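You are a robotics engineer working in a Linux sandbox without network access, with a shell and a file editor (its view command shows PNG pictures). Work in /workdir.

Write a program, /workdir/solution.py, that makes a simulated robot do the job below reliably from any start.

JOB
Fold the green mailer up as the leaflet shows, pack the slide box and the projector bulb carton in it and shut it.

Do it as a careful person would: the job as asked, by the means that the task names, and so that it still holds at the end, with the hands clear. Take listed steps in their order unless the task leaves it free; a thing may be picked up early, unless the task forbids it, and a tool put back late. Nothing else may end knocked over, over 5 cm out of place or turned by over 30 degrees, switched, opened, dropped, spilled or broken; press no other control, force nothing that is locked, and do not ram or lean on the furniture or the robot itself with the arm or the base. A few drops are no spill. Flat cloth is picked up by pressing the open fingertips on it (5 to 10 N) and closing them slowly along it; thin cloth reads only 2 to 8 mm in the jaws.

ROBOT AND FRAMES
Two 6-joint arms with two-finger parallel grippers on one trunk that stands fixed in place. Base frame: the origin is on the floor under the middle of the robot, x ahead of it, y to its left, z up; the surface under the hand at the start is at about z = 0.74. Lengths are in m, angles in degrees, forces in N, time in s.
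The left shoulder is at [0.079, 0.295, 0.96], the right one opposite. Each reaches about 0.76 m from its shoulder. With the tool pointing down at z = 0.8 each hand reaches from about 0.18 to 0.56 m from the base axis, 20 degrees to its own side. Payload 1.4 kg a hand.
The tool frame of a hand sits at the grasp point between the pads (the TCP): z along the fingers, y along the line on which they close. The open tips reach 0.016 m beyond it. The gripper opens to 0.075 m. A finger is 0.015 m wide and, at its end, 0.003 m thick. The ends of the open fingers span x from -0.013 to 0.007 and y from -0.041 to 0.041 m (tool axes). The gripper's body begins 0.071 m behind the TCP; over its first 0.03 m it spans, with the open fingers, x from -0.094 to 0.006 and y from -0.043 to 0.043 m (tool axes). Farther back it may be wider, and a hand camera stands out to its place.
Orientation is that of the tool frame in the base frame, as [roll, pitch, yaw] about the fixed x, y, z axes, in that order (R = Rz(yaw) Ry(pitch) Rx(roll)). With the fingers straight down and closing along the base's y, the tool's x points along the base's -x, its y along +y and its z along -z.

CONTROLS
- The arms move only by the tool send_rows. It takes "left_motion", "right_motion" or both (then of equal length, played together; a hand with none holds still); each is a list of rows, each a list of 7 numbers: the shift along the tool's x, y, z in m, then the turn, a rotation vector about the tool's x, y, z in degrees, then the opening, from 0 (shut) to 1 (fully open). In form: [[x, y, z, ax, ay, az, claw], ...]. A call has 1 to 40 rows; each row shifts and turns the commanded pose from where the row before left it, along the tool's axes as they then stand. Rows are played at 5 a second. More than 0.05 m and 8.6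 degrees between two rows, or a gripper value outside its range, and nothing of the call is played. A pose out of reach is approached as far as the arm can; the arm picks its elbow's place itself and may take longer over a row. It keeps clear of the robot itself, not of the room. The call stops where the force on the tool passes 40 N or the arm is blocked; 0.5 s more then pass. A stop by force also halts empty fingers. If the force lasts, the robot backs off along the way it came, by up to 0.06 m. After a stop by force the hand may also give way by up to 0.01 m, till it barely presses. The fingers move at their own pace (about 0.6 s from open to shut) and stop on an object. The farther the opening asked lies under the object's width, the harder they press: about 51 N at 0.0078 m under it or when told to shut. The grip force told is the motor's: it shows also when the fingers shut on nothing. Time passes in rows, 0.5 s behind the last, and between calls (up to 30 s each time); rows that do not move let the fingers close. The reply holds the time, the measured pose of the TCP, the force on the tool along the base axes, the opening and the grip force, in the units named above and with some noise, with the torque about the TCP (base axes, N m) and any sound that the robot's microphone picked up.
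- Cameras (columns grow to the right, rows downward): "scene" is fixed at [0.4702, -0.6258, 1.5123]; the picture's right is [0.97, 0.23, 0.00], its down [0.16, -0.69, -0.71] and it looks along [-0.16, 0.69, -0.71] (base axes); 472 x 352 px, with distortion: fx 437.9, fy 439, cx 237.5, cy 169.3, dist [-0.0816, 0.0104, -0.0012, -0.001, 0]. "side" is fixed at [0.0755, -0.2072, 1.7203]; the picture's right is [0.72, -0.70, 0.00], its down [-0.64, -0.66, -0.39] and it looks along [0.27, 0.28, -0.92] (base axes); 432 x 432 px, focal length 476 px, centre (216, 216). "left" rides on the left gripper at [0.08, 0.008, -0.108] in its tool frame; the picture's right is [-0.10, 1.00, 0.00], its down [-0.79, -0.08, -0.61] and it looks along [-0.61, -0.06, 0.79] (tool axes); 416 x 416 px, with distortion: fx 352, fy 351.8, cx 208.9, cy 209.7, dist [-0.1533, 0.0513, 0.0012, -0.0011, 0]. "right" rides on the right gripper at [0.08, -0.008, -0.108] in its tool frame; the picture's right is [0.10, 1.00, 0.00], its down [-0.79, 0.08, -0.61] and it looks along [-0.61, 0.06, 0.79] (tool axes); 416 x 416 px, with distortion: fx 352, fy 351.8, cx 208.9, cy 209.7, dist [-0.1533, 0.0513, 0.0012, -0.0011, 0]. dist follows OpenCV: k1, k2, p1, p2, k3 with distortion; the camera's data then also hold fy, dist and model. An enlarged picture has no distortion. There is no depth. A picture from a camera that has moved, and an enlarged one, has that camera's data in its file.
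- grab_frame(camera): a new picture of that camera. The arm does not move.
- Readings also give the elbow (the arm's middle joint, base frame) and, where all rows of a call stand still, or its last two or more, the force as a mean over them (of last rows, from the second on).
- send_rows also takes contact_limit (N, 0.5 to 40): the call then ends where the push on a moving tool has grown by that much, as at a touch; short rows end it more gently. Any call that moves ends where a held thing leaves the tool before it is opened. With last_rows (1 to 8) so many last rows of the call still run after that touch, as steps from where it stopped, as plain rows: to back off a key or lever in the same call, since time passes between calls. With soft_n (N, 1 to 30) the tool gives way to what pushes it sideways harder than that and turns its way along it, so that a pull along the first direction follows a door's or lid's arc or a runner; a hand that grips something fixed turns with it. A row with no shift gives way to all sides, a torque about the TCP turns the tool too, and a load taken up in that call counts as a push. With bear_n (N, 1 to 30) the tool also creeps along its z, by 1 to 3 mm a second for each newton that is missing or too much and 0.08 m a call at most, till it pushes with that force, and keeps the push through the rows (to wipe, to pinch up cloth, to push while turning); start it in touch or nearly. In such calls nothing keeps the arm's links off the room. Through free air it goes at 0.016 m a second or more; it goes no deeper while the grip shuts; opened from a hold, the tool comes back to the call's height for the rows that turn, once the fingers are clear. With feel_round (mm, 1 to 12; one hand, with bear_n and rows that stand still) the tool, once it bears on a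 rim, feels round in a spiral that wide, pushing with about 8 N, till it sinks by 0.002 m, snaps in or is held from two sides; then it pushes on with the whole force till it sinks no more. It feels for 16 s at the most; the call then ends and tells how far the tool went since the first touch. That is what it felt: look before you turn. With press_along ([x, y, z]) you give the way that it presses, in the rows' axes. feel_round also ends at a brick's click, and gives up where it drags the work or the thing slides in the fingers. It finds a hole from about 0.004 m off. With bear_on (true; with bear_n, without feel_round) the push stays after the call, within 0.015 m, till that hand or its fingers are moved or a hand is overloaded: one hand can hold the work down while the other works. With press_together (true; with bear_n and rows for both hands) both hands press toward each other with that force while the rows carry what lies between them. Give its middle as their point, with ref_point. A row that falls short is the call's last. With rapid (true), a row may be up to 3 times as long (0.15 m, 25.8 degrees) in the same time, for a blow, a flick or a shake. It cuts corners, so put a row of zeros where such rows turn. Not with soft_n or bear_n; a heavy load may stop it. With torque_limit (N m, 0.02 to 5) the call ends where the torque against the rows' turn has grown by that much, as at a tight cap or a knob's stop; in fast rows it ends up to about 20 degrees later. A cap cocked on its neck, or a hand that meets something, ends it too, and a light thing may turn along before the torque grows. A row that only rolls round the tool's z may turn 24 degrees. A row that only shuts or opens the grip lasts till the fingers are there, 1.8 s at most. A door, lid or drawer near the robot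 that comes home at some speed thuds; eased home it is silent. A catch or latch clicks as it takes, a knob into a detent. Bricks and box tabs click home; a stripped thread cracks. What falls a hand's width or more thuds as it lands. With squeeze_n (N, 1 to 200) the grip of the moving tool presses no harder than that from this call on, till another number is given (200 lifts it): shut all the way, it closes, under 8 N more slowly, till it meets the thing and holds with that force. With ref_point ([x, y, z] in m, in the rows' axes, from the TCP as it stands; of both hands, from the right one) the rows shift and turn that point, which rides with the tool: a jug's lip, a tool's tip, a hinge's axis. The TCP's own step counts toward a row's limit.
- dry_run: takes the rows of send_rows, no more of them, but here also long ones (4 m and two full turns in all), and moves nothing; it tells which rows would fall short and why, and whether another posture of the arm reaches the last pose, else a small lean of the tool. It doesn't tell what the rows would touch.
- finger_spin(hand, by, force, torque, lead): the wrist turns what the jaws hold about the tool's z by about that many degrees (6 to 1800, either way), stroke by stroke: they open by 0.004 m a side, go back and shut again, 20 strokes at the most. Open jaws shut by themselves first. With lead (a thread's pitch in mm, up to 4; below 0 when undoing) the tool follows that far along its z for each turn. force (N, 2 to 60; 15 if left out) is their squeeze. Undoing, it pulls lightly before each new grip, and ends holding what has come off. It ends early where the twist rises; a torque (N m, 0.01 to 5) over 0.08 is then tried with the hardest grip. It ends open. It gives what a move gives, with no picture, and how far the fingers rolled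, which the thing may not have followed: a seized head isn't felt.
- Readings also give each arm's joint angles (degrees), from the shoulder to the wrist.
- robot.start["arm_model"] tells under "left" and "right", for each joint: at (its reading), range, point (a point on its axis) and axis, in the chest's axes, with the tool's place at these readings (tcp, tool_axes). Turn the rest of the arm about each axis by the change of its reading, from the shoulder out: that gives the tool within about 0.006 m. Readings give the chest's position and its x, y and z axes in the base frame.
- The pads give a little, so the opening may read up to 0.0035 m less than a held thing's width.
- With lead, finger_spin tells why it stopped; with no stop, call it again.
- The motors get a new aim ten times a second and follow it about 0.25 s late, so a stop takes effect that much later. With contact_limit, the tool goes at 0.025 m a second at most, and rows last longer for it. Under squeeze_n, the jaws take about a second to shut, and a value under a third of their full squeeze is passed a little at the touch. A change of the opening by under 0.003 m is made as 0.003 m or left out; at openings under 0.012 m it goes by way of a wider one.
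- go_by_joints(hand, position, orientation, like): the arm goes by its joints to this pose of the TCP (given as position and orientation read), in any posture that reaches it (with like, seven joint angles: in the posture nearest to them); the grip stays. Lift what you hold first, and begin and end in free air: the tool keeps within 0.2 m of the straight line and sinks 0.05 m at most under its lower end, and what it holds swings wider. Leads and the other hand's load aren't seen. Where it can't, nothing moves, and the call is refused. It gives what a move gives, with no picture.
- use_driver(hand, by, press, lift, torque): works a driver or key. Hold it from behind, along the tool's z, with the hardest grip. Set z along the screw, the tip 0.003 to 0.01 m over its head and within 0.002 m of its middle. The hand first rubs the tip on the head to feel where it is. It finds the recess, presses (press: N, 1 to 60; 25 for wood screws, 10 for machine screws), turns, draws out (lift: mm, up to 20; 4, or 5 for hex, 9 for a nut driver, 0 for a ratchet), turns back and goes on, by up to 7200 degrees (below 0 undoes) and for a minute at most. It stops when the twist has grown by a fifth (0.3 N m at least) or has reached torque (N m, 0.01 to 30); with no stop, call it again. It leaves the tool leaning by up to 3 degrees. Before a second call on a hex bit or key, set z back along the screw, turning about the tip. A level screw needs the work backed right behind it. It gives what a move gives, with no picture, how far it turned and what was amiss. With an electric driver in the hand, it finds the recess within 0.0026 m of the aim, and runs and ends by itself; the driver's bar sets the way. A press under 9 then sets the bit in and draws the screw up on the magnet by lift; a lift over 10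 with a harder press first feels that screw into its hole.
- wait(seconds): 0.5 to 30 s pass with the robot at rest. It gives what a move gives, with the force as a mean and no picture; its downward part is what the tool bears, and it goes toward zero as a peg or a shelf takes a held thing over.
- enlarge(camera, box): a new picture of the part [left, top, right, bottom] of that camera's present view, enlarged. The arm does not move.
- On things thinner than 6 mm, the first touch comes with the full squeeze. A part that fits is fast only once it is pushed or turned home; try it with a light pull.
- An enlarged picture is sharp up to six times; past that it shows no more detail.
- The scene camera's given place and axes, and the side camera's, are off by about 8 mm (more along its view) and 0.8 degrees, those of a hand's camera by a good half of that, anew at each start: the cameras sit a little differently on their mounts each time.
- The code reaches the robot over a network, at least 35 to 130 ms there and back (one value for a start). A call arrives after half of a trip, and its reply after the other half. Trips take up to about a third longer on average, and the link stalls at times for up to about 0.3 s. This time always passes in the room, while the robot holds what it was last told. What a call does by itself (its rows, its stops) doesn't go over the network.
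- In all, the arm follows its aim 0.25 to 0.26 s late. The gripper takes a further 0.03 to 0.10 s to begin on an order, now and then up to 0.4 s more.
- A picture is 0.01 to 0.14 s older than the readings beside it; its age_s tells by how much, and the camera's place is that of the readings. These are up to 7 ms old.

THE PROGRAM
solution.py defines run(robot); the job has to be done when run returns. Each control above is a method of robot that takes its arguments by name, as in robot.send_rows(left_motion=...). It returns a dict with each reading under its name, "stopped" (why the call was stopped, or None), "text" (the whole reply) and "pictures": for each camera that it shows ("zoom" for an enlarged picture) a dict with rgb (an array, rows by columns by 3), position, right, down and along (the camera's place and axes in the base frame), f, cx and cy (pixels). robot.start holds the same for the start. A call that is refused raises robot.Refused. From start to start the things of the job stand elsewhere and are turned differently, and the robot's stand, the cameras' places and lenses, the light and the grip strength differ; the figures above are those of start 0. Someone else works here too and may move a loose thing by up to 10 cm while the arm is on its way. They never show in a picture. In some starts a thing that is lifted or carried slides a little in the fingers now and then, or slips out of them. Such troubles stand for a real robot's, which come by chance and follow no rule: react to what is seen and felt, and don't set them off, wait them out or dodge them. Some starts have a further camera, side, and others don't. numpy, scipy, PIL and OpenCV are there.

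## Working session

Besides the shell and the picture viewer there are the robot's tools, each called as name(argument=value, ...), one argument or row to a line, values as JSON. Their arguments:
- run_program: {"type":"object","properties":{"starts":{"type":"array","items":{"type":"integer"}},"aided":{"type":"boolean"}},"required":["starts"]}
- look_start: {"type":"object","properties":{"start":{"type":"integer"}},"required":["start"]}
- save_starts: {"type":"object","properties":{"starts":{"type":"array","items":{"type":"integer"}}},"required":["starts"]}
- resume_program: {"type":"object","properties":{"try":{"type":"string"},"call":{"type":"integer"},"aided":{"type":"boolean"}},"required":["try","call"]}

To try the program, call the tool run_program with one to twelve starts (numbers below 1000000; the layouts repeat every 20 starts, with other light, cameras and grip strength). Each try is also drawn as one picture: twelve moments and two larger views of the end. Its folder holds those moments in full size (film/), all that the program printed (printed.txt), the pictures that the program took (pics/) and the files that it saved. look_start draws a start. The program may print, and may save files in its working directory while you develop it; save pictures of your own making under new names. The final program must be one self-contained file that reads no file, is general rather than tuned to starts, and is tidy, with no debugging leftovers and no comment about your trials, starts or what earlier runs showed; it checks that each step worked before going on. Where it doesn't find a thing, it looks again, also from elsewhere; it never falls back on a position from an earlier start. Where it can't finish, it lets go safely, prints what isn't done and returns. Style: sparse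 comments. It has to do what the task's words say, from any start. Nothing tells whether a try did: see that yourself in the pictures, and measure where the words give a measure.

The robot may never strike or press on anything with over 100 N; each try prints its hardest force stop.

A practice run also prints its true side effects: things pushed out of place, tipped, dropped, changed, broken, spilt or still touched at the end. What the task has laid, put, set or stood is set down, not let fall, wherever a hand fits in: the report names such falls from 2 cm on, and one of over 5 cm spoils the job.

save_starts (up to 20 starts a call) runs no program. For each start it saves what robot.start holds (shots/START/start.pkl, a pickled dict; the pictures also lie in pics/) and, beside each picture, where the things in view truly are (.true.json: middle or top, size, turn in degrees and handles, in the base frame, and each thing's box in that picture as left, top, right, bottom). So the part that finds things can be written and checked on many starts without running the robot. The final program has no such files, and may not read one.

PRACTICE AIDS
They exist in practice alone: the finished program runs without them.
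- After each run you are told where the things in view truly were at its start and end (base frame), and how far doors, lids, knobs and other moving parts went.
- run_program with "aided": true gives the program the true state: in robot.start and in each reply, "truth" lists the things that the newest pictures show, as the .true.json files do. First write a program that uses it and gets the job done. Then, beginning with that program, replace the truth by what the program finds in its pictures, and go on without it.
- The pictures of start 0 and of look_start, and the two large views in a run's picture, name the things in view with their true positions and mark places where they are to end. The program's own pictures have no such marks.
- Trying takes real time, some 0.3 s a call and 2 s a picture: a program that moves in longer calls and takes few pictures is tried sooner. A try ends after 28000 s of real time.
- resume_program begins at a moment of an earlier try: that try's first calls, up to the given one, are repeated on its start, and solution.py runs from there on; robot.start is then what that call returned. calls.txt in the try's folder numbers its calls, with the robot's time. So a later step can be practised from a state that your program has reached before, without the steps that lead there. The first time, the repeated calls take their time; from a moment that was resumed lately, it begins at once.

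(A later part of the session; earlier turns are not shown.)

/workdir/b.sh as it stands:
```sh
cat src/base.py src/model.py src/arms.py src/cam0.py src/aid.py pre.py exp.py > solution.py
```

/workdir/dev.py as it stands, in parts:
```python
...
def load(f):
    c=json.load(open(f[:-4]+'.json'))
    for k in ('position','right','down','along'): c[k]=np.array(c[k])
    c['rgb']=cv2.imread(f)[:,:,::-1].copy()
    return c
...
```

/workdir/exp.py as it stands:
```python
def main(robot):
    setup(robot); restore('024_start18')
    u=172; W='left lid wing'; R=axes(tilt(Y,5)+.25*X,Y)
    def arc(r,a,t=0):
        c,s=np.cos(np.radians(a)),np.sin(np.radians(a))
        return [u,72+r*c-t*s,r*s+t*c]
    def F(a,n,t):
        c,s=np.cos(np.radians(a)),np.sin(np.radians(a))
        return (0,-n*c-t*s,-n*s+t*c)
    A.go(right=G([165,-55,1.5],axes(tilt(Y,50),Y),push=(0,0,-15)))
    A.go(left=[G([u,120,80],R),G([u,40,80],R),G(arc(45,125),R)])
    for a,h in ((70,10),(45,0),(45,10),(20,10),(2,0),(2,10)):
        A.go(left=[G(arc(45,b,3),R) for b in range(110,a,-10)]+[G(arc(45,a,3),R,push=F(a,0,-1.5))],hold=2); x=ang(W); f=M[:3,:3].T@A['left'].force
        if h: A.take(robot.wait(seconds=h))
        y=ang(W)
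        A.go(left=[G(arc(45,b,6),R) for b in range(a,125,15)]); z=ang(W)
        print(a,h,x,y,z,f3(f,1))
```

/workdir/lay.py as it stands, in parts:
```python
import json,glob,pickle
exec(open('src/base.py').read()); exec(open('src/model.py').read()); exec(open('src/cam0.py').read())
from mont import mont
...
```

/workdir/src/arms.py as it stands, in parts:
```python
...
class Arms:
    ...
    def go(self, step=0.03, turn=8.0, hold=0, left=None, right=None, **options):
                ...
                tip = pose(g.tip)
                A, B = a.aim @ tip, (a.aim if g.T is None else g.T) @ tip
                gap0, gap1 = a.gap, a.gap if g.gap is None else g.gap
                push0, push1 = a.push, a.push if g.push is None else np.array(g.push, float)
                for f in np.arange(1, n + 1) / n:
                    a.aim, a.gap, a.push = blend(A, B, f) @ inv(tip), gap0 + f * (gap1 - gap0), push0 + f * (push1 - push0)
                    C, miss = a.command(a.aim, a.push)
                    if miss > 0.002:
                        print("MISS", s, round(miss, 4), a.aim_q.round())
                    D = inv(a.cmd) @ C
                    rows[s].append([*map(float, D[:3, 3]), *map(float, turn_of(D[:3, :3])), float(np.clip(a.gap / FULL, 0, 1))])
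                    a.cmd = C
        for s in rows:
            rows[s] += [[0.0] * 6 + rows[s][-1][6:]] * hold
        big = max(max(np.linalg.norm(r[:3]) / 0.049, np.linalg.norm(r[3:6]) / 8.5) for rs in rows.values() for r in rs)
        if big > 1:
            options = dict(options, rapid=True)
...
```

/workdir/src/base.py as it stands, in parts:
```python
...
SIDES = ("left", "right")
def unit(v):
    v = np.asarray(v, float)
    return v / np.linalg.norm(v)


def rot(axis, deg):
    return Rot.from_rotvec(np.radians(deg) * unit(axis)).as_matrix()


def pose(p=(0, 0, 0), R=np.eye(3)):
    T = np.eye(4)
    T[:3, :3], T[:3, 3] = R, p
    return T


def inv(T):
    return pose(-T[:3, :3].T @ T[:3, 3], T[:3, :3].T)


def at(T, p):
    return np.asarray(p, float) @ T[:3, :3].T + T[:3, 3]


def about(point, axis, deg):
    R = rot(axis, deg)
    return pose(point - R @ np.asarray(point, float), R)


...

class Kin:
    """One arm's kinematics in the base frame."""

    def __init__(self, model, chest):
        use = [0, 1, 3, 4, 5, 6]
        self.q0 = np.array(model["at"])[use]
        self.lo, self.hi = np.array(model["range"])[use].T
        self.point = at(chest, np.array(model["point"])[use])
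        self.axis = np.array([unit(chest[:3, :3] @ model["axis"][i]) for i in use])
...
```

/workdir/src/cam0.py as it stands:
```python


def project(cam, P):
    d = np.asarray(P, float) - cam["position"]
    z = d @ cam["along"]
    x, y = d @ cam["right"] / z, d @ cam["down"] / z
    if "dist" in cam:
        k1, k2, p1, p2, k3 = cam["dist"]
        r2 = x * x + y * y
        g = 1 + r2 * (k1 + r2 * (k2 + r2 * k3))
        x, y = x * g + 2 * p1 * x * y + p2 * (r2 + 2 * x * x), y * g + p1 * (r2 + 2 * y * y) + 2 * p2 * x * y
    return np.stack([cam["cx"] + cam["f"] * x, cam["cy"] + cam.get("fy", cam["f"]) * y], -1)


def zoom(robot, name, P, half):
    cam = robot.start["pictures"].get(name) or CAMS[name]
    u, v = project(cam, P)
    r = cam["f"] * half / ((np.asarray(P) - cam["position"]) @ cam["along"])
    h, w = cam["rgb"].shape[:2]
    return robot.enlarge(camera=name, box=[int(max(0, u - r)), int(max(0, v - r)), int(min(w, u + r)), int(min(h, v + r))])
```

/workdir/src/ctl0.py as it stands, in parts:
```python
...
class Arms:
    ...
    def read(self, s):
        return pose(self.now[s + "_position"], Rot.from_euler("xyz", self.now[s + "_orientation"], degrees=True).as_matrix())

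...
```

resume_program(
  try="024_start18",
  call=65,
  aided=true,
)

```text
start 18: the program ran to its end; ended at 438 s after 18 calls; force stops 0; side effects: ml box lid is still touched; picture: runs/025_start18/film.png
truly, at the start (base frame, m): green mailer middle [0.336, -0.103, 0.741], turned -91.0 degrees; slide box middle [0.49, 0.253, 0.749], turned -8.0 degrees; green mailer inside top [0.34, -0.103, 0.743], turned -91.0 degrees; projector bulb carton middle [0.543, -0.367, 0.749], turned -74.0 degrees; pump strainer middle [0.375, 0.65, 0.904], turned -90.0 degrees; pump housing middle [0.384, 0.642, 0.869], turned -90.0 degrees; pump gasket middle [0.375, 0.65, 0.841], turned -90.0 degrees; scrap tray middle [0.45, 0.415, 0.754], turned -90.0 degrees; worn impeller middle [0.27, 0.46, 0.753], turned -90.0 degrees; pump motor middle [0.375, 0.65, 0.828], turned -90.0 degrees; knurled panel nut middle [0.26, -0.551, 0.755], turned -90.0 degrees; knurled panel nut middle [0.26, -0.609, 0.755], turned -90.0 degrees; cartridge fuse middle [0.321, -0.58, 0.761], turned -90.0 degrees; cartridge fuse middle [0.369, -0.58, 0.761], turned -90.0 degrees; fuse parts board middle [0.35, -0.58, 0.752], turned -90.0 degrees; main plug middle [0.44, -0.58, 0.772], turned -90.0 degrees
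truly, at the end (base frame, m): green mailer middle [0.336, -0.106, 0.742], turned -92.0 degrees; slide box middle [0.49, 0.253, 0.749], turned -8.0 degrees; green mailer inside top [0.34, -0.106, 0.743], turned -92.0 degrees; projector bulb carton middle [0.543, -0.367, 0.749], turned -74.0 degrees; green mailer left lid wing middle [0.504, -0.045, 0.765], turned to 103.6 degrees (shut 90.0, open 0.0); green mailer right lid wing middle [0.499, -0.207, 0.742], turned to 0.2 degrees (shut 90.0, open 0.0); green mailer lid middle [0.503, -0.111, 0.741], turned to 0.0 degrees (shut 90.0, open 0.0); green mailer left back ear middle [0.422, -0.006, 0.742], turned to 0.0 degrees (shut 90.0, open 0.0); green mailer right back ear middle [0.415, -0.211, 0.742], turned to 0.2 degrees (shut 90.0, open 0.0); green mailer back wall middle [0.42, -0.109, 0.742], turned to -0.0 degrees (shut 90.0, open 0.0); green mailer tuck flap middle [0.581, -0.114, 0.742], turned to 0.1 degrees (shut 90.0, open 0.0); green mailer left outer wall middle [0.34, 0.01, 0.742], turned to 0.0 degrees (shut 90.0, open 0.0); green mailer left wall top middle [0.341, 0.046, 0.742], turned to -0.0 degrees (shut 90.0, open 0.0); green mailer right outer wall middle [0.332, -0.222, 0.741], turned to 0.0 degrees (shut 90.0, open 0.0); green mailer left inner wall middle [0.342, 0.081, 0.742], turned to -0.0 degrees (shut 90.0, open 0.0); green mailer right wall top middle [0.331, -0.258, 0.742], turned to 0.0 degrees (shut 90.0, open 0.0)
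truly, parts that move: green mailer lid turns from 90 (shut) to 0 (open) degrees: 0 at the start, 0 to 0 on the way, 0 at the end; green mailer left lid wing turns from 90 (shut) to 0 (open) degrees: 34.9 at the start, 34.9 to 172 on the way, 103.6 at the end; green mailer right lid wing turns from 90 (shut) to 0 (open) degrees: 0.1 at the start, 0.1 to 0.2 on the way, 0.2 at the end; green mailer tuck flap turns from 90 (shut) to 0 (open) degrees: 0.1 at the start, 0.1 to 0.1 on the way, 0.1 at the end; green mailer back wall turns from 90 (shut) to 0 (open) degrees: -0 at the start, -0.1 to -0 on the way, -0 at the end; green mailer left back ear turns from 90 (shut) to 0 (open) degrees: 0 at the start, 0 to 0 on the way, 0 at the end; green mailer right back ear turns from 90 (shut) to 0 (open) degrees: 0.1 at the start, 0.1 to 0.2 on the way, 0.2 at the end; green mailer left outer wall turns from 90 (shut) to 0 (open) degrees: 0 at the start, 0 to 0.1 on the way, 0 at the end
left 0.0429 [ 40.  75.  29.  68. 103.  39.]
45 10 103.6 103.6 103.6 [-1.5 0.3 0.1]
MISS left 0.0401 [ 39.  86.   4.  81. 103.  38.]
MISS left 0.0341 [ 39.  74.  29.  69. 102.  38.]
MISS left 0.0318 [ 38.  86.   4.  82. 102.  37.]
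MISS left 0.0253 [ 38.  73.  29.  69. 102.  36.]
MISS left 0.0228 [ 37.  86.   4.  81. 102.  36.]
MISS left 0.0163 [ 36.  74.  29.  68. 102.  35.]
MISS left 0.0133 [ 36.  87.   2.  82. 102.  34.]
MISS left 0.0275 [ 35.  79.  20.  72. 102.  34.]
MISS left 0.0028 [ 35.  85.   9.  77. 102.  34.]
MISS left 0.006 [ 35.  90.   2.  83. 102.  34.]
MISS left 0.0142 [ 36.  75.  27.  69. 102.  35.]
MISS left 0.0215 [ 37.  87.   2.  82. 102.  36.]
MISS left 0.0277 [ 38.  74.  27.  70. 102.  37.]
MISS left 0.0349 [ 39.  87.   2.  82. 102.  37.]
MISS left 0.0403 [ 40.  75.  27.  69. 103.  38.]
20 10 103.6 103.6 103.6 [-0.6 -0.2 -0.4]
MISS left 0.0394 [ 39.  87.   2.  82. 103.  38.]
MISS left 0.0347 [ 39.  75.  27.  70. 102.  38.]
MISS left 0.0311 [ 38.  87.   2.  82. 102.  37.]
MISS left 0.0259 [ 38.  74.  27.  70. 102.  36.]
MISS left 0.022 [ 37.  87.   2.  82. 102.  36.]
MISS left 0.0169 [ 36.  75.  27.  69. 102.  35.]
MISS left 0.0133 [ 36.  87.   2.  82. 102.  34.]
MISS left 0.0275 [ 35.  79.  20.  72. 102.  34.]
MISS left 0.0028 [ 35.  85.   9.  77. 102.  34.]
MISS left 0.0046 [ 35.  89.   2.  81. 102.  34.]
MISS left 0.0129 [ 36.  75.  27.  69. 102.  35.]
MISS left 0.0201 [ 37.  87.   2.  82. 102.  35.]
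MISS left 0.0263 [ 38.  74.  27.  70. 102.  36.]
MISS left 0.0337 [ 39.  87.   2.  82. 102.  37.]
MISS left 0.0391 [ 40.  75.  27.  69. 103.  38.]
MISS left 0.0449 [ 40.  88.   2.  81. 103.  39.]
2 0 103.6 103.6 103.6 [2.9 -2.8 1.6]
MISS left 0.0387 [ 39.  75.  27.  69. 103.  38.]
MISS left 0.0354 [ 39.  87.   2.  82. 102.  38.]
MISS left 0.0304 [ 38.  74.  27.  70. 102.  37.]
MISS left 0.0266 [ 38.  87.   2.  82. 102.  36.]
MISS left 0.0214 [ 37.  74.  27.  70. 102.  36.]
MISS left 0.0176 [ 36.  87.   2.  82. 102.  35.]
MISS left 0.0127 [ 36.  75.  27.  69. 102.  34.]
MISS left 0.0068 [ 35.  89.   2.  83. 102.  34.]
MISS left 0.0028 [ 35.  85.   9.  77. 102.  34.]
MISS left 0.0046 [ 35.  89.   2.  81. 102.  34.]
MISS left 0.0129 [ 36.  75.  27.  69. 102.  35.]
MISS left 0.0201 [ 37.  87.   2.  82. 102.  35.]
MISS left 0.0263 [ 38.  74.  27.  70. 102.  36.]
MISS left 0.0337 [ 39.  87.   2.  82. 102.  37.]
MISS left 0.0391 [ 40.  75.  27.  69. 103.  38.]
MISS left 0.0449 [ 40.  88.   2.  81. 103.  39.]
2 10 103.6 103.6 103.6 [3.0 -2.0 0.3]
```

```bash
cd /workdir; sed -i 's/                        print("MISS", s, round(miss, 4), a.aim_q.round())/                        print("MISS", s, round(miss, 4), a.aim_q.round(), a.aim[:3, 3].round(3))\n                        raise SystemExit/' src/arms.py; sed -i 's/R=axes(tilt(Y,5)+.25\*X,Y)/R=axes(tilt(Y,0)+.8*X,Y)/' exp.py; sh b.sh
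```

```text
(no output)
```

resume_program(
  try="024_start18",
  call=65,
  aided=true,
)

```text
start 18: the program ran to its end; ended at 437 s after 18 calls; force stops 0; side effects: ml box lid is still touched; picture: runs/026_start18/film.png
truly, at the start (base frame, m): green mailer middle [0.336, -0.103, 0.741], turned -91.0 degrees; slide box middle [0.49, 0.253, 0.749], turned -8.0 degrees; green mailer inside top [0.34, -0.103, 0.743], turned -91.0 degrees; projector bulb carton middle [0.543, -0.367, 0.749], turned -74.0 degrees; pump strainer middle [0.375, 0.65, 0.904], turned -90.0 degrees; pump housing middle [0.384, 0.642, 0.869], turned -90.0 degrees; pump gasket middle [0.375, 0.65, 0.841], turned -90.0 degrees; scrap tray middle [0.45, 0.415, 0.754], turned -90.0 degrees; worn impeller middle [0.27, 0.46, 0.753], turned -90.0 degrees; pump motor middle [0.375, 0.65, 0.828], turned -90.0 degrees; knurled panel nut middle [0.26, -0.551, 0.755], turned -90.0 degrees; knurled panel nut middle [0.26, -0.609, 0.755], turned -90.0 degrees; cartridge fuse middle [0.321, -0.58, 0.761], turned -90.0 degrees; cartridge fuse middle [0.369, -0.58, 0.761], turned -90.0 degrees; fuse parts board middle [0.35, -0.58, 0.752], turned -90.0 degrees; main plug middle [0.44, -0.58, 0.772], turned -90.0 degrees
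truly, at the end (base frame, m): green mailer middle [0.336, -0.108, 0.742], turned -92.0 degrees; slide box middle [0.49, 0.253, 0.749], turned -8.0 degrees; green mailer inside top [0.34, -0.108, 0.743], turned -92.0 degrees; projector bulb carton middle [0.543, -0.367, 0.749], turned -74.0 degrees; green mailer right lid wing middle [0.499, -0.209, 0.742], turned to 0.2 degrees (shut 90.0, open 0.0); green mailer lid middle [0.502, -0.114, 0.741], turned to 0.0 degrees (shut 90.0, open 0.0); green mailer left lid wing middle [0.505, -0.02, 0.751], turned to 24.7 degrees (shut 90.0, open 0.0); green mailer back wall middle [0.42, -0.111, 0.742], turned to -0.0 degrees (shut 90.0, open 0.0); green mailer right back ear middle [0.415, -0.213, 0.742], turned to 0.2 degrees (shut 90.0, open 0.0); green mailer tuck flap middle [0.581, -0.117, 0.742], turned to 0.2 degrees (shut 90.0, open 0.0); green mailer left back ear middle [0.422, -0.008, 0.742], turned to 0.0 degrees (shut 90.0, open 0.0); green mailer right outer wall middle [0.332, -0.224, 0.741], turned to 0.0 degrees (shut 90.0, open 0.0); green mailer left outer wall middle [0.34, 0.008, 0.742], turned to 0.0 degrees (shut 90.0, open 0.0); green mailer right wall top middle [0.331, -0.26, 0.742], turned to 0.0 degrees (shut 90.0, open 0.0); green mailer left wall top middle [0.341, 0.044, 0.742], turned to -0.0 degrees (shut 90.0, open 0.0); mailer leaflet middle [0.716, -0.028, 0.873], turned -91.0 degrees
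truly, parts that move: green mailer lid turns from 90 (shut) to 0 (open) degrees: 0 at the start, 0 to 0 on the way, 0 at the end; green mailer left lid wing turns from 90 (shut) to 0 (open) degrees: 103.7 at the start, -0.1 to 103.7 on the way, 24.7 at the end; green mailer right lid wing turns from 90 (shut) to 0 (open) degrees: 0.2 at the start, 0.2 to 0.2 on the way, 0.2 at the end; green mailer tuck flap turns from 90 (shut) to 0 (open) degrees: 0.1 at the start, 0.1 to 0.2 on the way, 0.2 at the end; green mailer back wall turns from 90 (shut) to 0 (open) degrees: -0 at the start, -0 to -0 on the way, -0 at the end; green mailer left back ear turns from 90 (shut) to 0 (open) degrees: 0 at the start, 0 to 0 on the way, 0 at the end; green mailer right back ear turns from 90 (shut) to 0 (open) degrees: 0.1 at the start, 0.1 to 0.2 on the way, 0.2 at the end; green mailer left outer wall turns from 90 (shut) to 0 (open) degrees: -0 at the start, -0 to 0.1 on the way, 0 at the end
70 10 54.5 54.0 79.5 [3.4 -3.2 -0.6]
45 0 30.6 30.6 62.0 [2.1 -2.0 0.2]
45 10 31.2 30.6 55.8 [1.2 -2.0 0.2]
20 10 13.1 11.8 37.0 [-0.0 -0.8 1.6]
2 0 -0.0 -0.0 30.1 [-1.7 -0.2 4.9]
2 10 -0.1 -0.0 24.7 [-0.7 -0.8 6.0]
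```

```bash
cd /workdir
python3 - <<'EOF'
s=open('src/base.py').read()
i=s.index('class Kin:')
s=s[:i]+'''def swing(a, b, axis):
    """The angle about axis that takes a toward b."""
    return np.degrees(np.arctan2(np.cross(a, b) @ axis, a @ b - (a @ axis) * (b @ axis)))


class Kin:
    """One arm's kinematics in the base frame."""

    def __init__(self, model, chest):
        use = [0, 1, 3, 4, 5, 6]
        self.q0 = np.array(model["at"])[use]
        self.lo, self.hi = np.array(model["range"])[use].T
        self.point = p = np.array(model["point"])[use] + chest
        self.axis = a = np.array([unit(model["axis"][i]) for i in use])
        self.tool = pose(np.add(model["tcp"], chest), Rot.from_matrix(np.array(model["tool_axes"]).T).as_matrix())
        self.wrist = p[5] + (p[4] - p[5]) @ a[5] * a[5]

    def chain(self, q):
        """The tool's pose, and each joint's place and axis."""
        R, t, points, spins = np.eye(3), np.zeros(3), [], []
        for a, p, d in zip(self.axis, self.point, q - self.q0):
            points.append(R @ p + t)
            spins.append(R @ a)
            J = rot(a, d)
            R, t = R @ J, t + R @ (p - J @ p)
        return pose(t, R) @ self.tool, np.array(points), np.array(spins)

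    def solve(self, T):
        """Joint angles for the pose T, and the degrees to spare at the tightest joint (below 0: out of reach)."""
        p, a, w = self.point, self.axis, self.wrist
        D = T @ inv(self.tool)
        pan = swing(w - p[0], at(D, w) - p[0], a[0])
        D = about(p[0], a[0], -pan) @ D
        roll = D[:3, :3] @ a[5]
        bend = np.degrees(np.arccos(np.clip(roll @ a[1], -1, 1)) - np.arccos(a[5] @ a[1])) * np.sign(np.cross(a[1], a[5]) @ a[4])
        pitch = swing(rot(a[4], bend) @ a[5], roll, a[1])
        spin = swing(a[4], (rot(a[1], pitch) @ rot(a[4], bend)).T @ D[:3, :3] @ a[4], a[5])
        upper, fore = p[2] - p[1], p[3] - p[2]
        span = at(D, w) - rot(a[1], pitch) @ (w - p[3]) - p[1]
        cosine = (span @ span - upper @ upper - fore @ fore) / (2 * np.linalg.norm(upper) * np.linalg.norm(fore))
        elbow = np.degrees(np.arccos(np.clip(cosine, -1, 1))) - swing(upper, fore, a[1])
        lift = swing(upper + rot(a[1], elbow) @ fore, span, a[1])
        q = (self.q0 + [pan, lift, elbow, pitch - lift - elbow, bend, spin] + 180) % 360 - 180
        return q, min((q - self.lo).min(), (self.hi - q).min(), 200 * (0.99 - cosine))
'''
s=s.replace('''    return Rot.from_rotvec(np.radians(deg) * unit(axis)).as_matrix()''','''    x, y, z = unit(axis)
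    K, a = np.array([[0, -z, y], [z, 0, -x], [-y, x, 0]]), np.radians(deg)
    return np.eye(3) + np.sin(a) * K + (1 - np.cos(a)) * K @ K''')
s=s.replace("return v / np.linalg.norm(v)","return v / np.sqrt(v @ v)")
open('src/base.py','w').write(s)
EOF
cat > t1.py <<'EOF'
import pickle
exec(open('src/base.py').read())
rng=np.random.default_rng(0)
for s0 in (0,18,6,14):
  st=pickle.load(open(f'shots/{s0}/start.pkl','rb'))
  for s in SIDES:
    k=Kin(st['arm_model'][s],st['chest position']); E=[]
    t=time.time()
    for i in range(200):
        q=rng.uniform([-60,0,15,-80,10,-110],[60,70,130,80,170,110]); T=k.chain(q)[0]
        if (at(T@inv(k.tool),k.wrist)-k.point[0])@rot(-Z,q[0])@X<.1: continue
        q2,m=k.solve(T); E.append([np.abs(q2-q).max(),np.linalg.norm(k.chain(q2)[0][:3,3]-T[:3,3])*1e3])
    print(s0,s,np.max(E,0).round(2),np.median(E,0).round(2),round((time.time()-t)/200*1e3,2),'ms',k.point[0].round(3),k.point[1].round(3), st['chest axes'][0])
EOF
python3 t1.py
```

```text
0 left [0.12 0.02] [0.   0.01] 0.72 ms [0.06  0.3   0.919] [0.079 0.295 0.96 ] [1.0, 0.0004, 0.0]
0 right [0.06 0.03] [0.   0.01] 0.4 ms [ 0.06  -0.3    0.919] [ 0.078 -0.308  0.96 ] [1.0, 0.0004, 0.0]
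18 left [0.13 0.05] [0.01 0.03] 0.69 ms [0.06  0.3   0.919] [0.078 0.308 0.96 ] [1.0, 0.0, 0.0]
18 right [0.16 0.03] [0.01 0.02] 0.52 ms [ 0.06  -0.3    0.919] [ 0.075 -0.314  0.96 ] [1.0, 0.0, 0.0]
6 left [0.22 0.08] [0.01 0.04] 0.78 ms [0.06  0.3   0.919] [0.079 0.307 0.96 ] [1.0, 0.0, 0.0]
6 right [0.21 0.04] [0.   0.02] 0.53 ms [ 0.06  -0.3    0.919] [ 0.073 -0.285  0.96 ] [1.0, 0.0, 0.0]
14 left [0.16 0.05] [0.01 0.02] 0.73 ms [0.06  0.3   0.919] [0.079 0.295 0.96 ] [1.0, 0.0004, 0.0]
14 right [0.95 0.09] [0.01 0.04] 0.61 ms [ 0.06  -0.3    0.919] [ 0.074 -0.286  0.96 ] [1.0, 0.0004, 0.0]
```

```bash
cd /workdir; ls; wc -l src/*.py pre.py exp.py
```

```text
b.sh
cal1.py
cal2.py
cal3.py
dev.py
dry1.py
dry2.py
dry3.py
dry4.py
exp.py
fr1.py
fr2.py
g1.py
lay.py
mont.py
pics
plot.py
pre.py
runs
shots
show.sh
solution.py
src
start0
t1.py
v
   23 src/aid.py
  117 src/arms.py
  101 src/base.py
   20 src/cam0.py
   72 src/ctl0.py
   45 src/model.py
   31 pre.py
   17 exp.py
  426 total
```

```bash
cd /workdir; cat src/base.py src/model.py src/arms.py src/cam0.py src/aid.py pre.py
```

```text
import time

import cv2
import numpy as np
from scipy.optimize import least_squares
from scipy.spatial.transform import Rotation as Rot

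X, Y, Z = np.eye(3)
SIDES = ("left", "right")


def unit(v):
    v = np.asarray(v, float)
    return v / np.sqrt(v @ v)


def rot(axis, deg):
    x, y, z = unit(axis)
    K, a = np.array([[0, -z, y], [z, 0, -x], [-y, x, 0]]), np.radians(deg)
    return np.eye(3) + np.sin(a) * K + (1 - np.cos(a)) * K @ K


def pose(p=(0, 0, 0), R=np.eye(3)):
    T = np.eye(4)
    T[:3, :3], T[:3, 3] = R, p
    return T


def inv(T):
    return pose(-T[:3, :3].T @ T[:3, 3], T[:3, :3].T)


def at(T, p):
    return np.asarray(p, float) @ T[:3, :3].T + T[:3, 3]


def about(point, axis, deg):
    R = rot(axis, deg)
    return pose(point - R @ np.asarray(point, float), R)


def turn_of(R):
    return Rot.from_matrix(R).as_rotvec(degrees=True)


def axes(z, y):
    """Tool orientation with the fingers along z, closing as nearly along y as they can."""
    z = unit(z)
    x = unit(np.cross(y, z))
    return np.column_stack([x, np.cross(z, x), z])


def blend(A, B, s):
    R = A[:3, :3] @ Rot.from_rotvec(s * turn_of(A[:3, :3].T @ B[:3, :3]), degrees=True).as_matrix()
    return pose(A[:3, 3] + s * (B[:3, 3] - A[:3, 3]), R)


def swing(a, b, axis):
    """The angle about axis that takes a toward b."""
    return np.degrees(np.arctan2(np.cross(a, b) @ axis, a @ b - (a @ axis) * (b @ axis)))


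class Kin:
    """One arm's kinematics in the base frame."""

    def __init__(self, model, chest):
        use = [0, 1, 3, 4, 5, 6]
        self.q0 = np.array(model["at"])[use]
        self.lo, self.hi = np.array(model["range"])[use].T
        self.point = p = np.array(model["point"])[use] + chest
        self.axis = a = np.array([unit(model["axis"][i]) for i in use])
        self.tool = pose(np.add(model["tcp"], chest), Rot.from_matrix(np.array(model["tool_axes"]).T).as_matrix())
        self.wrist = p[5] + (p[4] - p[5]) @ a[5] * a[5]

    def chain(self, q):
        """The tool's pose, and each joint's place and axis."""
        R, t, points, spins = np.eye(3), np.zeros(3), [], []
        for a, p, d in zip(self.axis, self.point, q - self.q0):
            points.append(R @ p + t)
            spins.append(R @ a)
            J = rot(a, d)
            R, t = R @ J, t + R @ (p - J @ p)
        return pose(t, R) @ self.tool, np.array(points), np.array(spins)

    def solve(self, T):
        """Joint angles for the pose T, and the degrees to spare at the tightest joint (below 0: out of reach)."""
        p, a, w = self.point, self.axis, self.wrist
        D = T @ inv(self.tool)
        pan = swing(w - p[0], at(D, w) - p[0], a[0])
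        D = about(p[0], a[0], -pan) @ D
        roll = D[:3, :3] @ a[5]
        bend = np.degrees(np.arccos(np.clip(roll @ a[1], -1, 1)) - np.arccos(a[5] @ a[1])) * np.sign(np.cross(a[1], a[5]) @ a[4])
        pitch = swing(rot(a[4], bend) @ a[5], roll, a[1])
        spin = swing(a[4], (rot(a[1], pitch) @ rot(a[4], bend)).T @ D[:3, :3] @ a[4], a[5])
        upper, fore = p[2] - p[1], p[3] - p[2]
        span = at(D, w) - rot(a[1], pitch) @ (w - p[3]) - p[1]
        cosine = (span @ span - upper @ upper - fore @ fore) / (2 * np.linalg.norm(upper) * np.linalg.norm(fore))
        elbow = np.degrees(np.arccos(np.clip(cosine, -1, 1))) - swing(upper, fore, a[1])
        lift = swing(upper + rot(a[1], elbow) @ fore, span, a[1])
        q = (self.q0 + [pan, lift, elbow, pitch - lift - elbow, bend, spin] + 180) % 360 - 180
        return q, min((q - self.lo).min(), (self.hi - q).min(), 200 * (0.99 - cosine))


def mm(*v):
    return np.array(v, float) / 1000


HALF = 0.0015


def blank():
    """The mailer's panels as name: (parent, hinge point, hinge axis, outline). Its x points to the lid, its y to the left."""
    def both(*half):
        return mm(*half, *[(u, -v) for u, v in half[::-1]])

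    panels = {
        "base": (None, None, None, both((-51.7, 83.3), (51.7, 83.3))),
        "front": ("base", mm(-51.7, 0, 0), Y, both((-106.3, 0.1), (-109.2, 7.1), (-116.3, 10), (-116.3, 80), (-51.7, 80))),
        "back": ("base", mm(51.7, 0, 0), -Y, both((51.7, 80), (116.7, 80))),
        "lid": ("back", mm(116.7, 0, 0), -Y, both((116.7, 72), (216.5, 72))),
        "tuck": ("lid", mm(216.5, 0, 0), -Y, both((216.5, 67.5), (254.6, 67.5), (264.6, 64.8), (271.9, 57.5), (274.6, 47.5))),
    }
    ear = [(54.8, 80), (54.8, 123.6), (58.5, 127.2), (98.7, 127.2), (113, 101.7), (113.5, 80)]
    wing = [(119.5, 72), (122, 84.3), (126.8, 96.5), (134, 106.6), (145.4, 116.7), (161.6, 128), (190, 128), (208.5, 72)]
    for side, s in (("left", 1), ("right", -1)):
        for name, parent, hinge, outline in (
                ("front ear", "front", 80, [(-u, v) for u, v in ear]),
                ("back ear", "back", 80, ear),
                ("wing", "lid", 72, wing),
                ("outer", "base", 83.3, [(-53, 83.3), (-53, 148.3), (53, 148.3), (53, 83.3)]),
                ("top", side + " outer", 148.3, [(-48.8, 148.3), (-48.7, 155.3), (48.7, 155.3), (48.8, 148.3)]),
                ("inner", side + " top", 155.3, [(-48.7, 155.3), (-46, 218.3), (46, 218.3), (48.7, 155.3)])):
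            panels[side + " " + name] = (parent, mm(0, s * hinge, 0), s * X, mm(*outline) * [1, s])
    return panels


PANELS = blank()
CREASES = list(PANELS)[1:]


def panel_poses(frame, angle):
    out = {"base": frame}
    for name in CREASES:
        parent, point, axis, _ = PANELS[name]
        out[name] = out[parent] @ about(point, axis, angle[name]) if angle.get(name) else out[parent]
    return out


STIFF = np.array([80.0, 80, 80, 10, 10, 10])
FLEX = np.array([0, 0.01, 0.16, 0.33, 0, 0])
SLACK = np.array([0.13, 0.36, 0.16, 0.2, 0.23, 0.17])
FULL = 0.075


class Arm:
    """One arm: turns true poses into commands and readings into true poses."""

    def __init__(self, side, start):
        self.side = side
        self.sign = 1 if side == "left" else -1
        self.kin = Kin(start["arm_model"][side], pose(start["chest position"]))
        self.offset = np.zeros(6)
        self.mount = np.eye(4)
        self.update(start)
        self.gap = self.opening
        self.resync()

    def resync(self):
        self.push, self.way = np.zeros(3), np.zeros(6)
        self.cmd, self.aim = self.read, self.true()
        self.aim_q = self.kin.solve(self.aim, self.q)[0]

    def update(self, r):
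        s = self.side
        self.read = pose(r[s + "_position"], Rot.from_euler("xyz", r[s + "_orientation"], degrees=True).as_matrix())
        self.q = self.kin.solve(self.read, np.array(r[s + "_joint angles"])[[0, 1, 3, 4, 5, 6]], 3)[0]
        self.force = np.array(r.get(s + "_mean force", r[s + "_contact_force"]))
        self.opening = r[s + "_finger_gap"]

    def torques(self, q, push):
        """Joint torques from the arm's weight, and from a push at the fingertips."""
        F, p, a = self.kin.chain(q)
        centres = np.array([p[0], (p[1] + p[2]) / 2, (p[2] + p[3]) / 2, p[4], p[5], at(F, [-0.04, 0, -0.08])])
        weights = 9.81 * np.array([0, 1.2, 1.0, 0.5, 0.4, 0.7])
        moment = np.cumsum((weights[:, None] * centres)[::-1], 0)[::-1] - np.cumsum(weights[::-1])[::-1, None] * p
        return (a * np.cross(moment, -Z)).sum(1), np.cross(a, at(F, [0, 0, 0.012]) - p) @ push

    def true(self, q=None, offset=None):
        q = self.q if q is None else q
        return self.kin.chain(q + (self.offset if offset is None else offset) + FLEX * np.subtract(*self.torques(q, self.push)))[0]

    def command(self, T, push):
        q, miss = self.kin.solve(T, self.aim_q)
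        self.way = np.clip(self.way + (q - self.aim_q) / 0.08, -1, 1)
        self.aim_q = q
        weight, load = self.torques(q, push)
        return self.kin.chain(q - self.offset - FLEX * (weight - load) + np.degrees(load / STIFF) + SLACK * self.way)[0], miss


class Goal:
    def __init__(self, T=None, gap=None, push=None, tip=(0, 0, 0)):
        self.T, self.gap, self.push, self.tip = T, gap, push, np.array(tip, float)


LOG = []


class Arms:
    def __init__(self, robot):
        self.robot = robot
        self.now = robot.start
        self.arm = {s: Arm(s, robot.start) for s in SIDES}

    def __getitem__(self, side):
        return self.arm[side]

    def take(self, reply):
        self.now = reply
        for a in self.arm.values():
            a.update(reply)

    def go(self, step=0.03, turn=8.0, hold=0, left=None, right=None, **options):
        paths = {s: p if isinstance(p, list) else [p] for s, p in zip(SIDES, (left, right)) if p is not None}
        rows = {s: [] for s in paths}
        for k in range(max(map(len, paths.values()))):
            goals = {s: p[k] if k < len(p) else Goal() for s, p in paths.items()}
            n = 1
            for s, g in goals.items():
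                if g.T is not None:
                    A = self[s].aim
                    n = max(n, np.linalg.norm(at(g.T, g.tip) - at(A, g.tip)) / step, np.linalg.norm(turn_of(A[:3, :3].T @ g.T[:3, :3])) / turn)
            n = int(np.ceil(n - 1e-6))
            for s, g in goals.items():
                a = self[s]
                tip = pose(g.tip)
                A, B = a.aim @ tip, (a.aim if g.T is None else g.T) @ tip
                gap0, gap1 = a.gap, a.gap if g.gap is None else g.gap
                push0, push1 = a.push, a.push if g.push is None else np.array(g.push, float)
                for f in np.arange(1, n + 1) / n:
                    a.aim, a.gap, a.push = blend(A, B, f) @ inv(tip), gap0 + f * (gap1 - gap0), push0 + f * (push1 - push0)
                    C, miss = a.command(a.aim, a.push)
                    if miss > 0.002:
                        print("MISS", s, round(miss, 4), a.aim_q.round(), a.aim[:3, 3].round(3))
                        raise SystemExit
                    D = inv(a.cmd) @ C
                    rows[s].append([*map(float, D[:3, 3]), *map(float, turn_of(D[:3, :3])), float(np.clip(a.gap / FULL, 0, 1))])
                    a.cmd = C
        for s in rows:
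            rows[s] += [[0.0] * 6 + rows[s][-1][6:]] * hold
        big = max(max(np.linalg.norm(r[:3]) / 0.049, np.linalg.norm(r[3:6]) / 8.5) for rs in rows.values() for r in rs)
        if big > 1:
            options = dict(options, rapid=True)
        for i in range(0, len(next(iter(rows.values()))), 40):
            self.take(self.robot.send_rows(**{s + "_motion": r[i:i + 40] for s, r in rows.items()}, **options))
            LOG.append(({s: self[s].cmd.copy() for s in SIDES}, {k: v for k, v in self.now.items() if k != "pictures"}))
            if "short" in self.now["text"]:
                print("SHORT", [l for l in self.now["text"].split("\n") if "short" in l])
                raise SystemExit
            if self.now["stopped"]:
                print("STOP", self.now["stopped"])
                for s in rows:
                    self[s].resync()
                return self.now["stopped"]


def project(cam, P):
    d = np.asarray(P, float) - cam["position"]
    z = d @ cam["along"]
    x, y = d @ cam["right"] / z, d @ cam["down"] / z
    if "dist" in cam:
        k1, k2, p1, p2, k3 = cam["dist"]
        r2 = x * x + y * y
        g = 1 + r2 * (k1 + r2 * (k2 + r2 * k3))
        x, y = x * g + 2 * p1 * x * y + p2 * (r2 + 2 * x * x), y * g + p1 * (r2 + 2 * y * y) + 2 * p2 * x * y
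    return np.stack([cam["cx"] + cam["f"] * x, cam["cy"] + cam.get("fy", cam["f"]) * y], -1)


def zoom(robot, name, P, half):
    cam = robot.start["pictures"].get(name) or CAMS[name]
    u, v = project(cam, P)
    r = cam["f"] * half / ((np.asarray(P) - cam["position"]) @ cam["along"])
    h, w = cam["rgb"].shape[:2]
    return robot.enlarge(camera=name, box=[int(max(0, u - r)), int(max(0, v - r)), int(min(w, u + r)), int(min(h, v + r))])


def short(n):
    n = n.replace("green mailer", "").strip()
    return "".join(w[0].upper() if w in ("left", "right") else w[:2] for w in n.split())


def mailer_of(r):
    for t in r.get("truth", []):
        if t["name"] == "green mailer":
            ax = [x["axis"] for x in r["truth"] if x["name"].startswith("green mailer") and x["name"].endswith("outer wall")]
            yaw = t["yaw"] + 90
            return pose([*t["centre"][:2], 0.7415], rot(Z, yaw))


def angles(r):
    s = " ".join(f"{short(t['name'])}={t['now']:.0f}" for t in sorted(r.get("truth", []), key=lambda t: t["name"]) if "now" in t and t["name"].startswith("green") and abs(t["now"]) > 0.6)
    m = [t for t in r.get("truth", []) if t["name"] == "green mailer"]
    return s + (f" | {m[0]['centre']} y{m[0]['yaw']+90:.0f} t{m[0]['tilt']}" if m else "")


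def f3(v, k=1000):
    return "[" + " ".join(f"{x*k:.1f}" for x in v) + "]"


import pickle
CAL={18:{'left':[0.81, 0.56, -1.57, 1.56, 4.57, -1.37],'right':[1.22, -0.5, -0.09, -1.26, 1.27, -0.28]}}
def setup(robot,start=18):
    global A,M,Mi,RB,CAMS
    RB=robot; CAMS=pickle.load(open(f'/workdir/shots/{start}/start.pkl','rb'))['pictures']
    if 'arm_model' not in robot.start:
        st=pickle.load(open(f'/workdir/shots/{start}/start.pkl','rb')); robot.start['arm_model']=st['arm_model']
    A=Arms(robot); M=mailer_of(robot.start); Mi=inv(M)
    for s in SIDES: A[s].offset=np.array(CAL[start][s]); A[s].resync()
def relocate():
    global M,Mi
    m=mailer_of(A.now)
    if m is not None: M=m; Mi=inv(M)
TIP=np.array([0,0,0.016])
def G(p,R,tip=TIP,gap=None,push=(0,0,0)):
    return Goal(M@pose(np.array(p)/1000-R@np.array(tip),R),gap,M[:3,:3]@np.array(push,float),tip)
def log(tag,s,off=TIP): print(tag,f3(at(Mi@A[s].aim,off)),f3(at(Mi@A[s].true(),off)),'F',f3(M[:3,:3].T@A[s].force,1),angles(A.now))
def look(p=(0,120,30),h=.15,cam='scene'): return zoom(RB,cam,at(M,np.array(p)/1000),h)
def tilt(d,deg): return -Z*np.cos(np.radians(deg))+np.array(d)*np.sin(np.radians(deg))
def ang(n): 
    v=[t['now'] for t in A.now['truth'] if t['name']=='green mailer '+n]
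    return v[0] if v else float('nan')
def run(robot):
    try: main(robot)
    except SystemExit: pass
    finally: pickle.dump(LOG,open('log.pkl','wb'))
def restore(run):
    L=[l for l in pickle.load(open(f'/workdir/runs/{run}/log.pkl','rb')) if l[1]['time']<=RB.start['time']+.01]
    for k in SIDES: A[k].cmd=L[-1][0][k]
```

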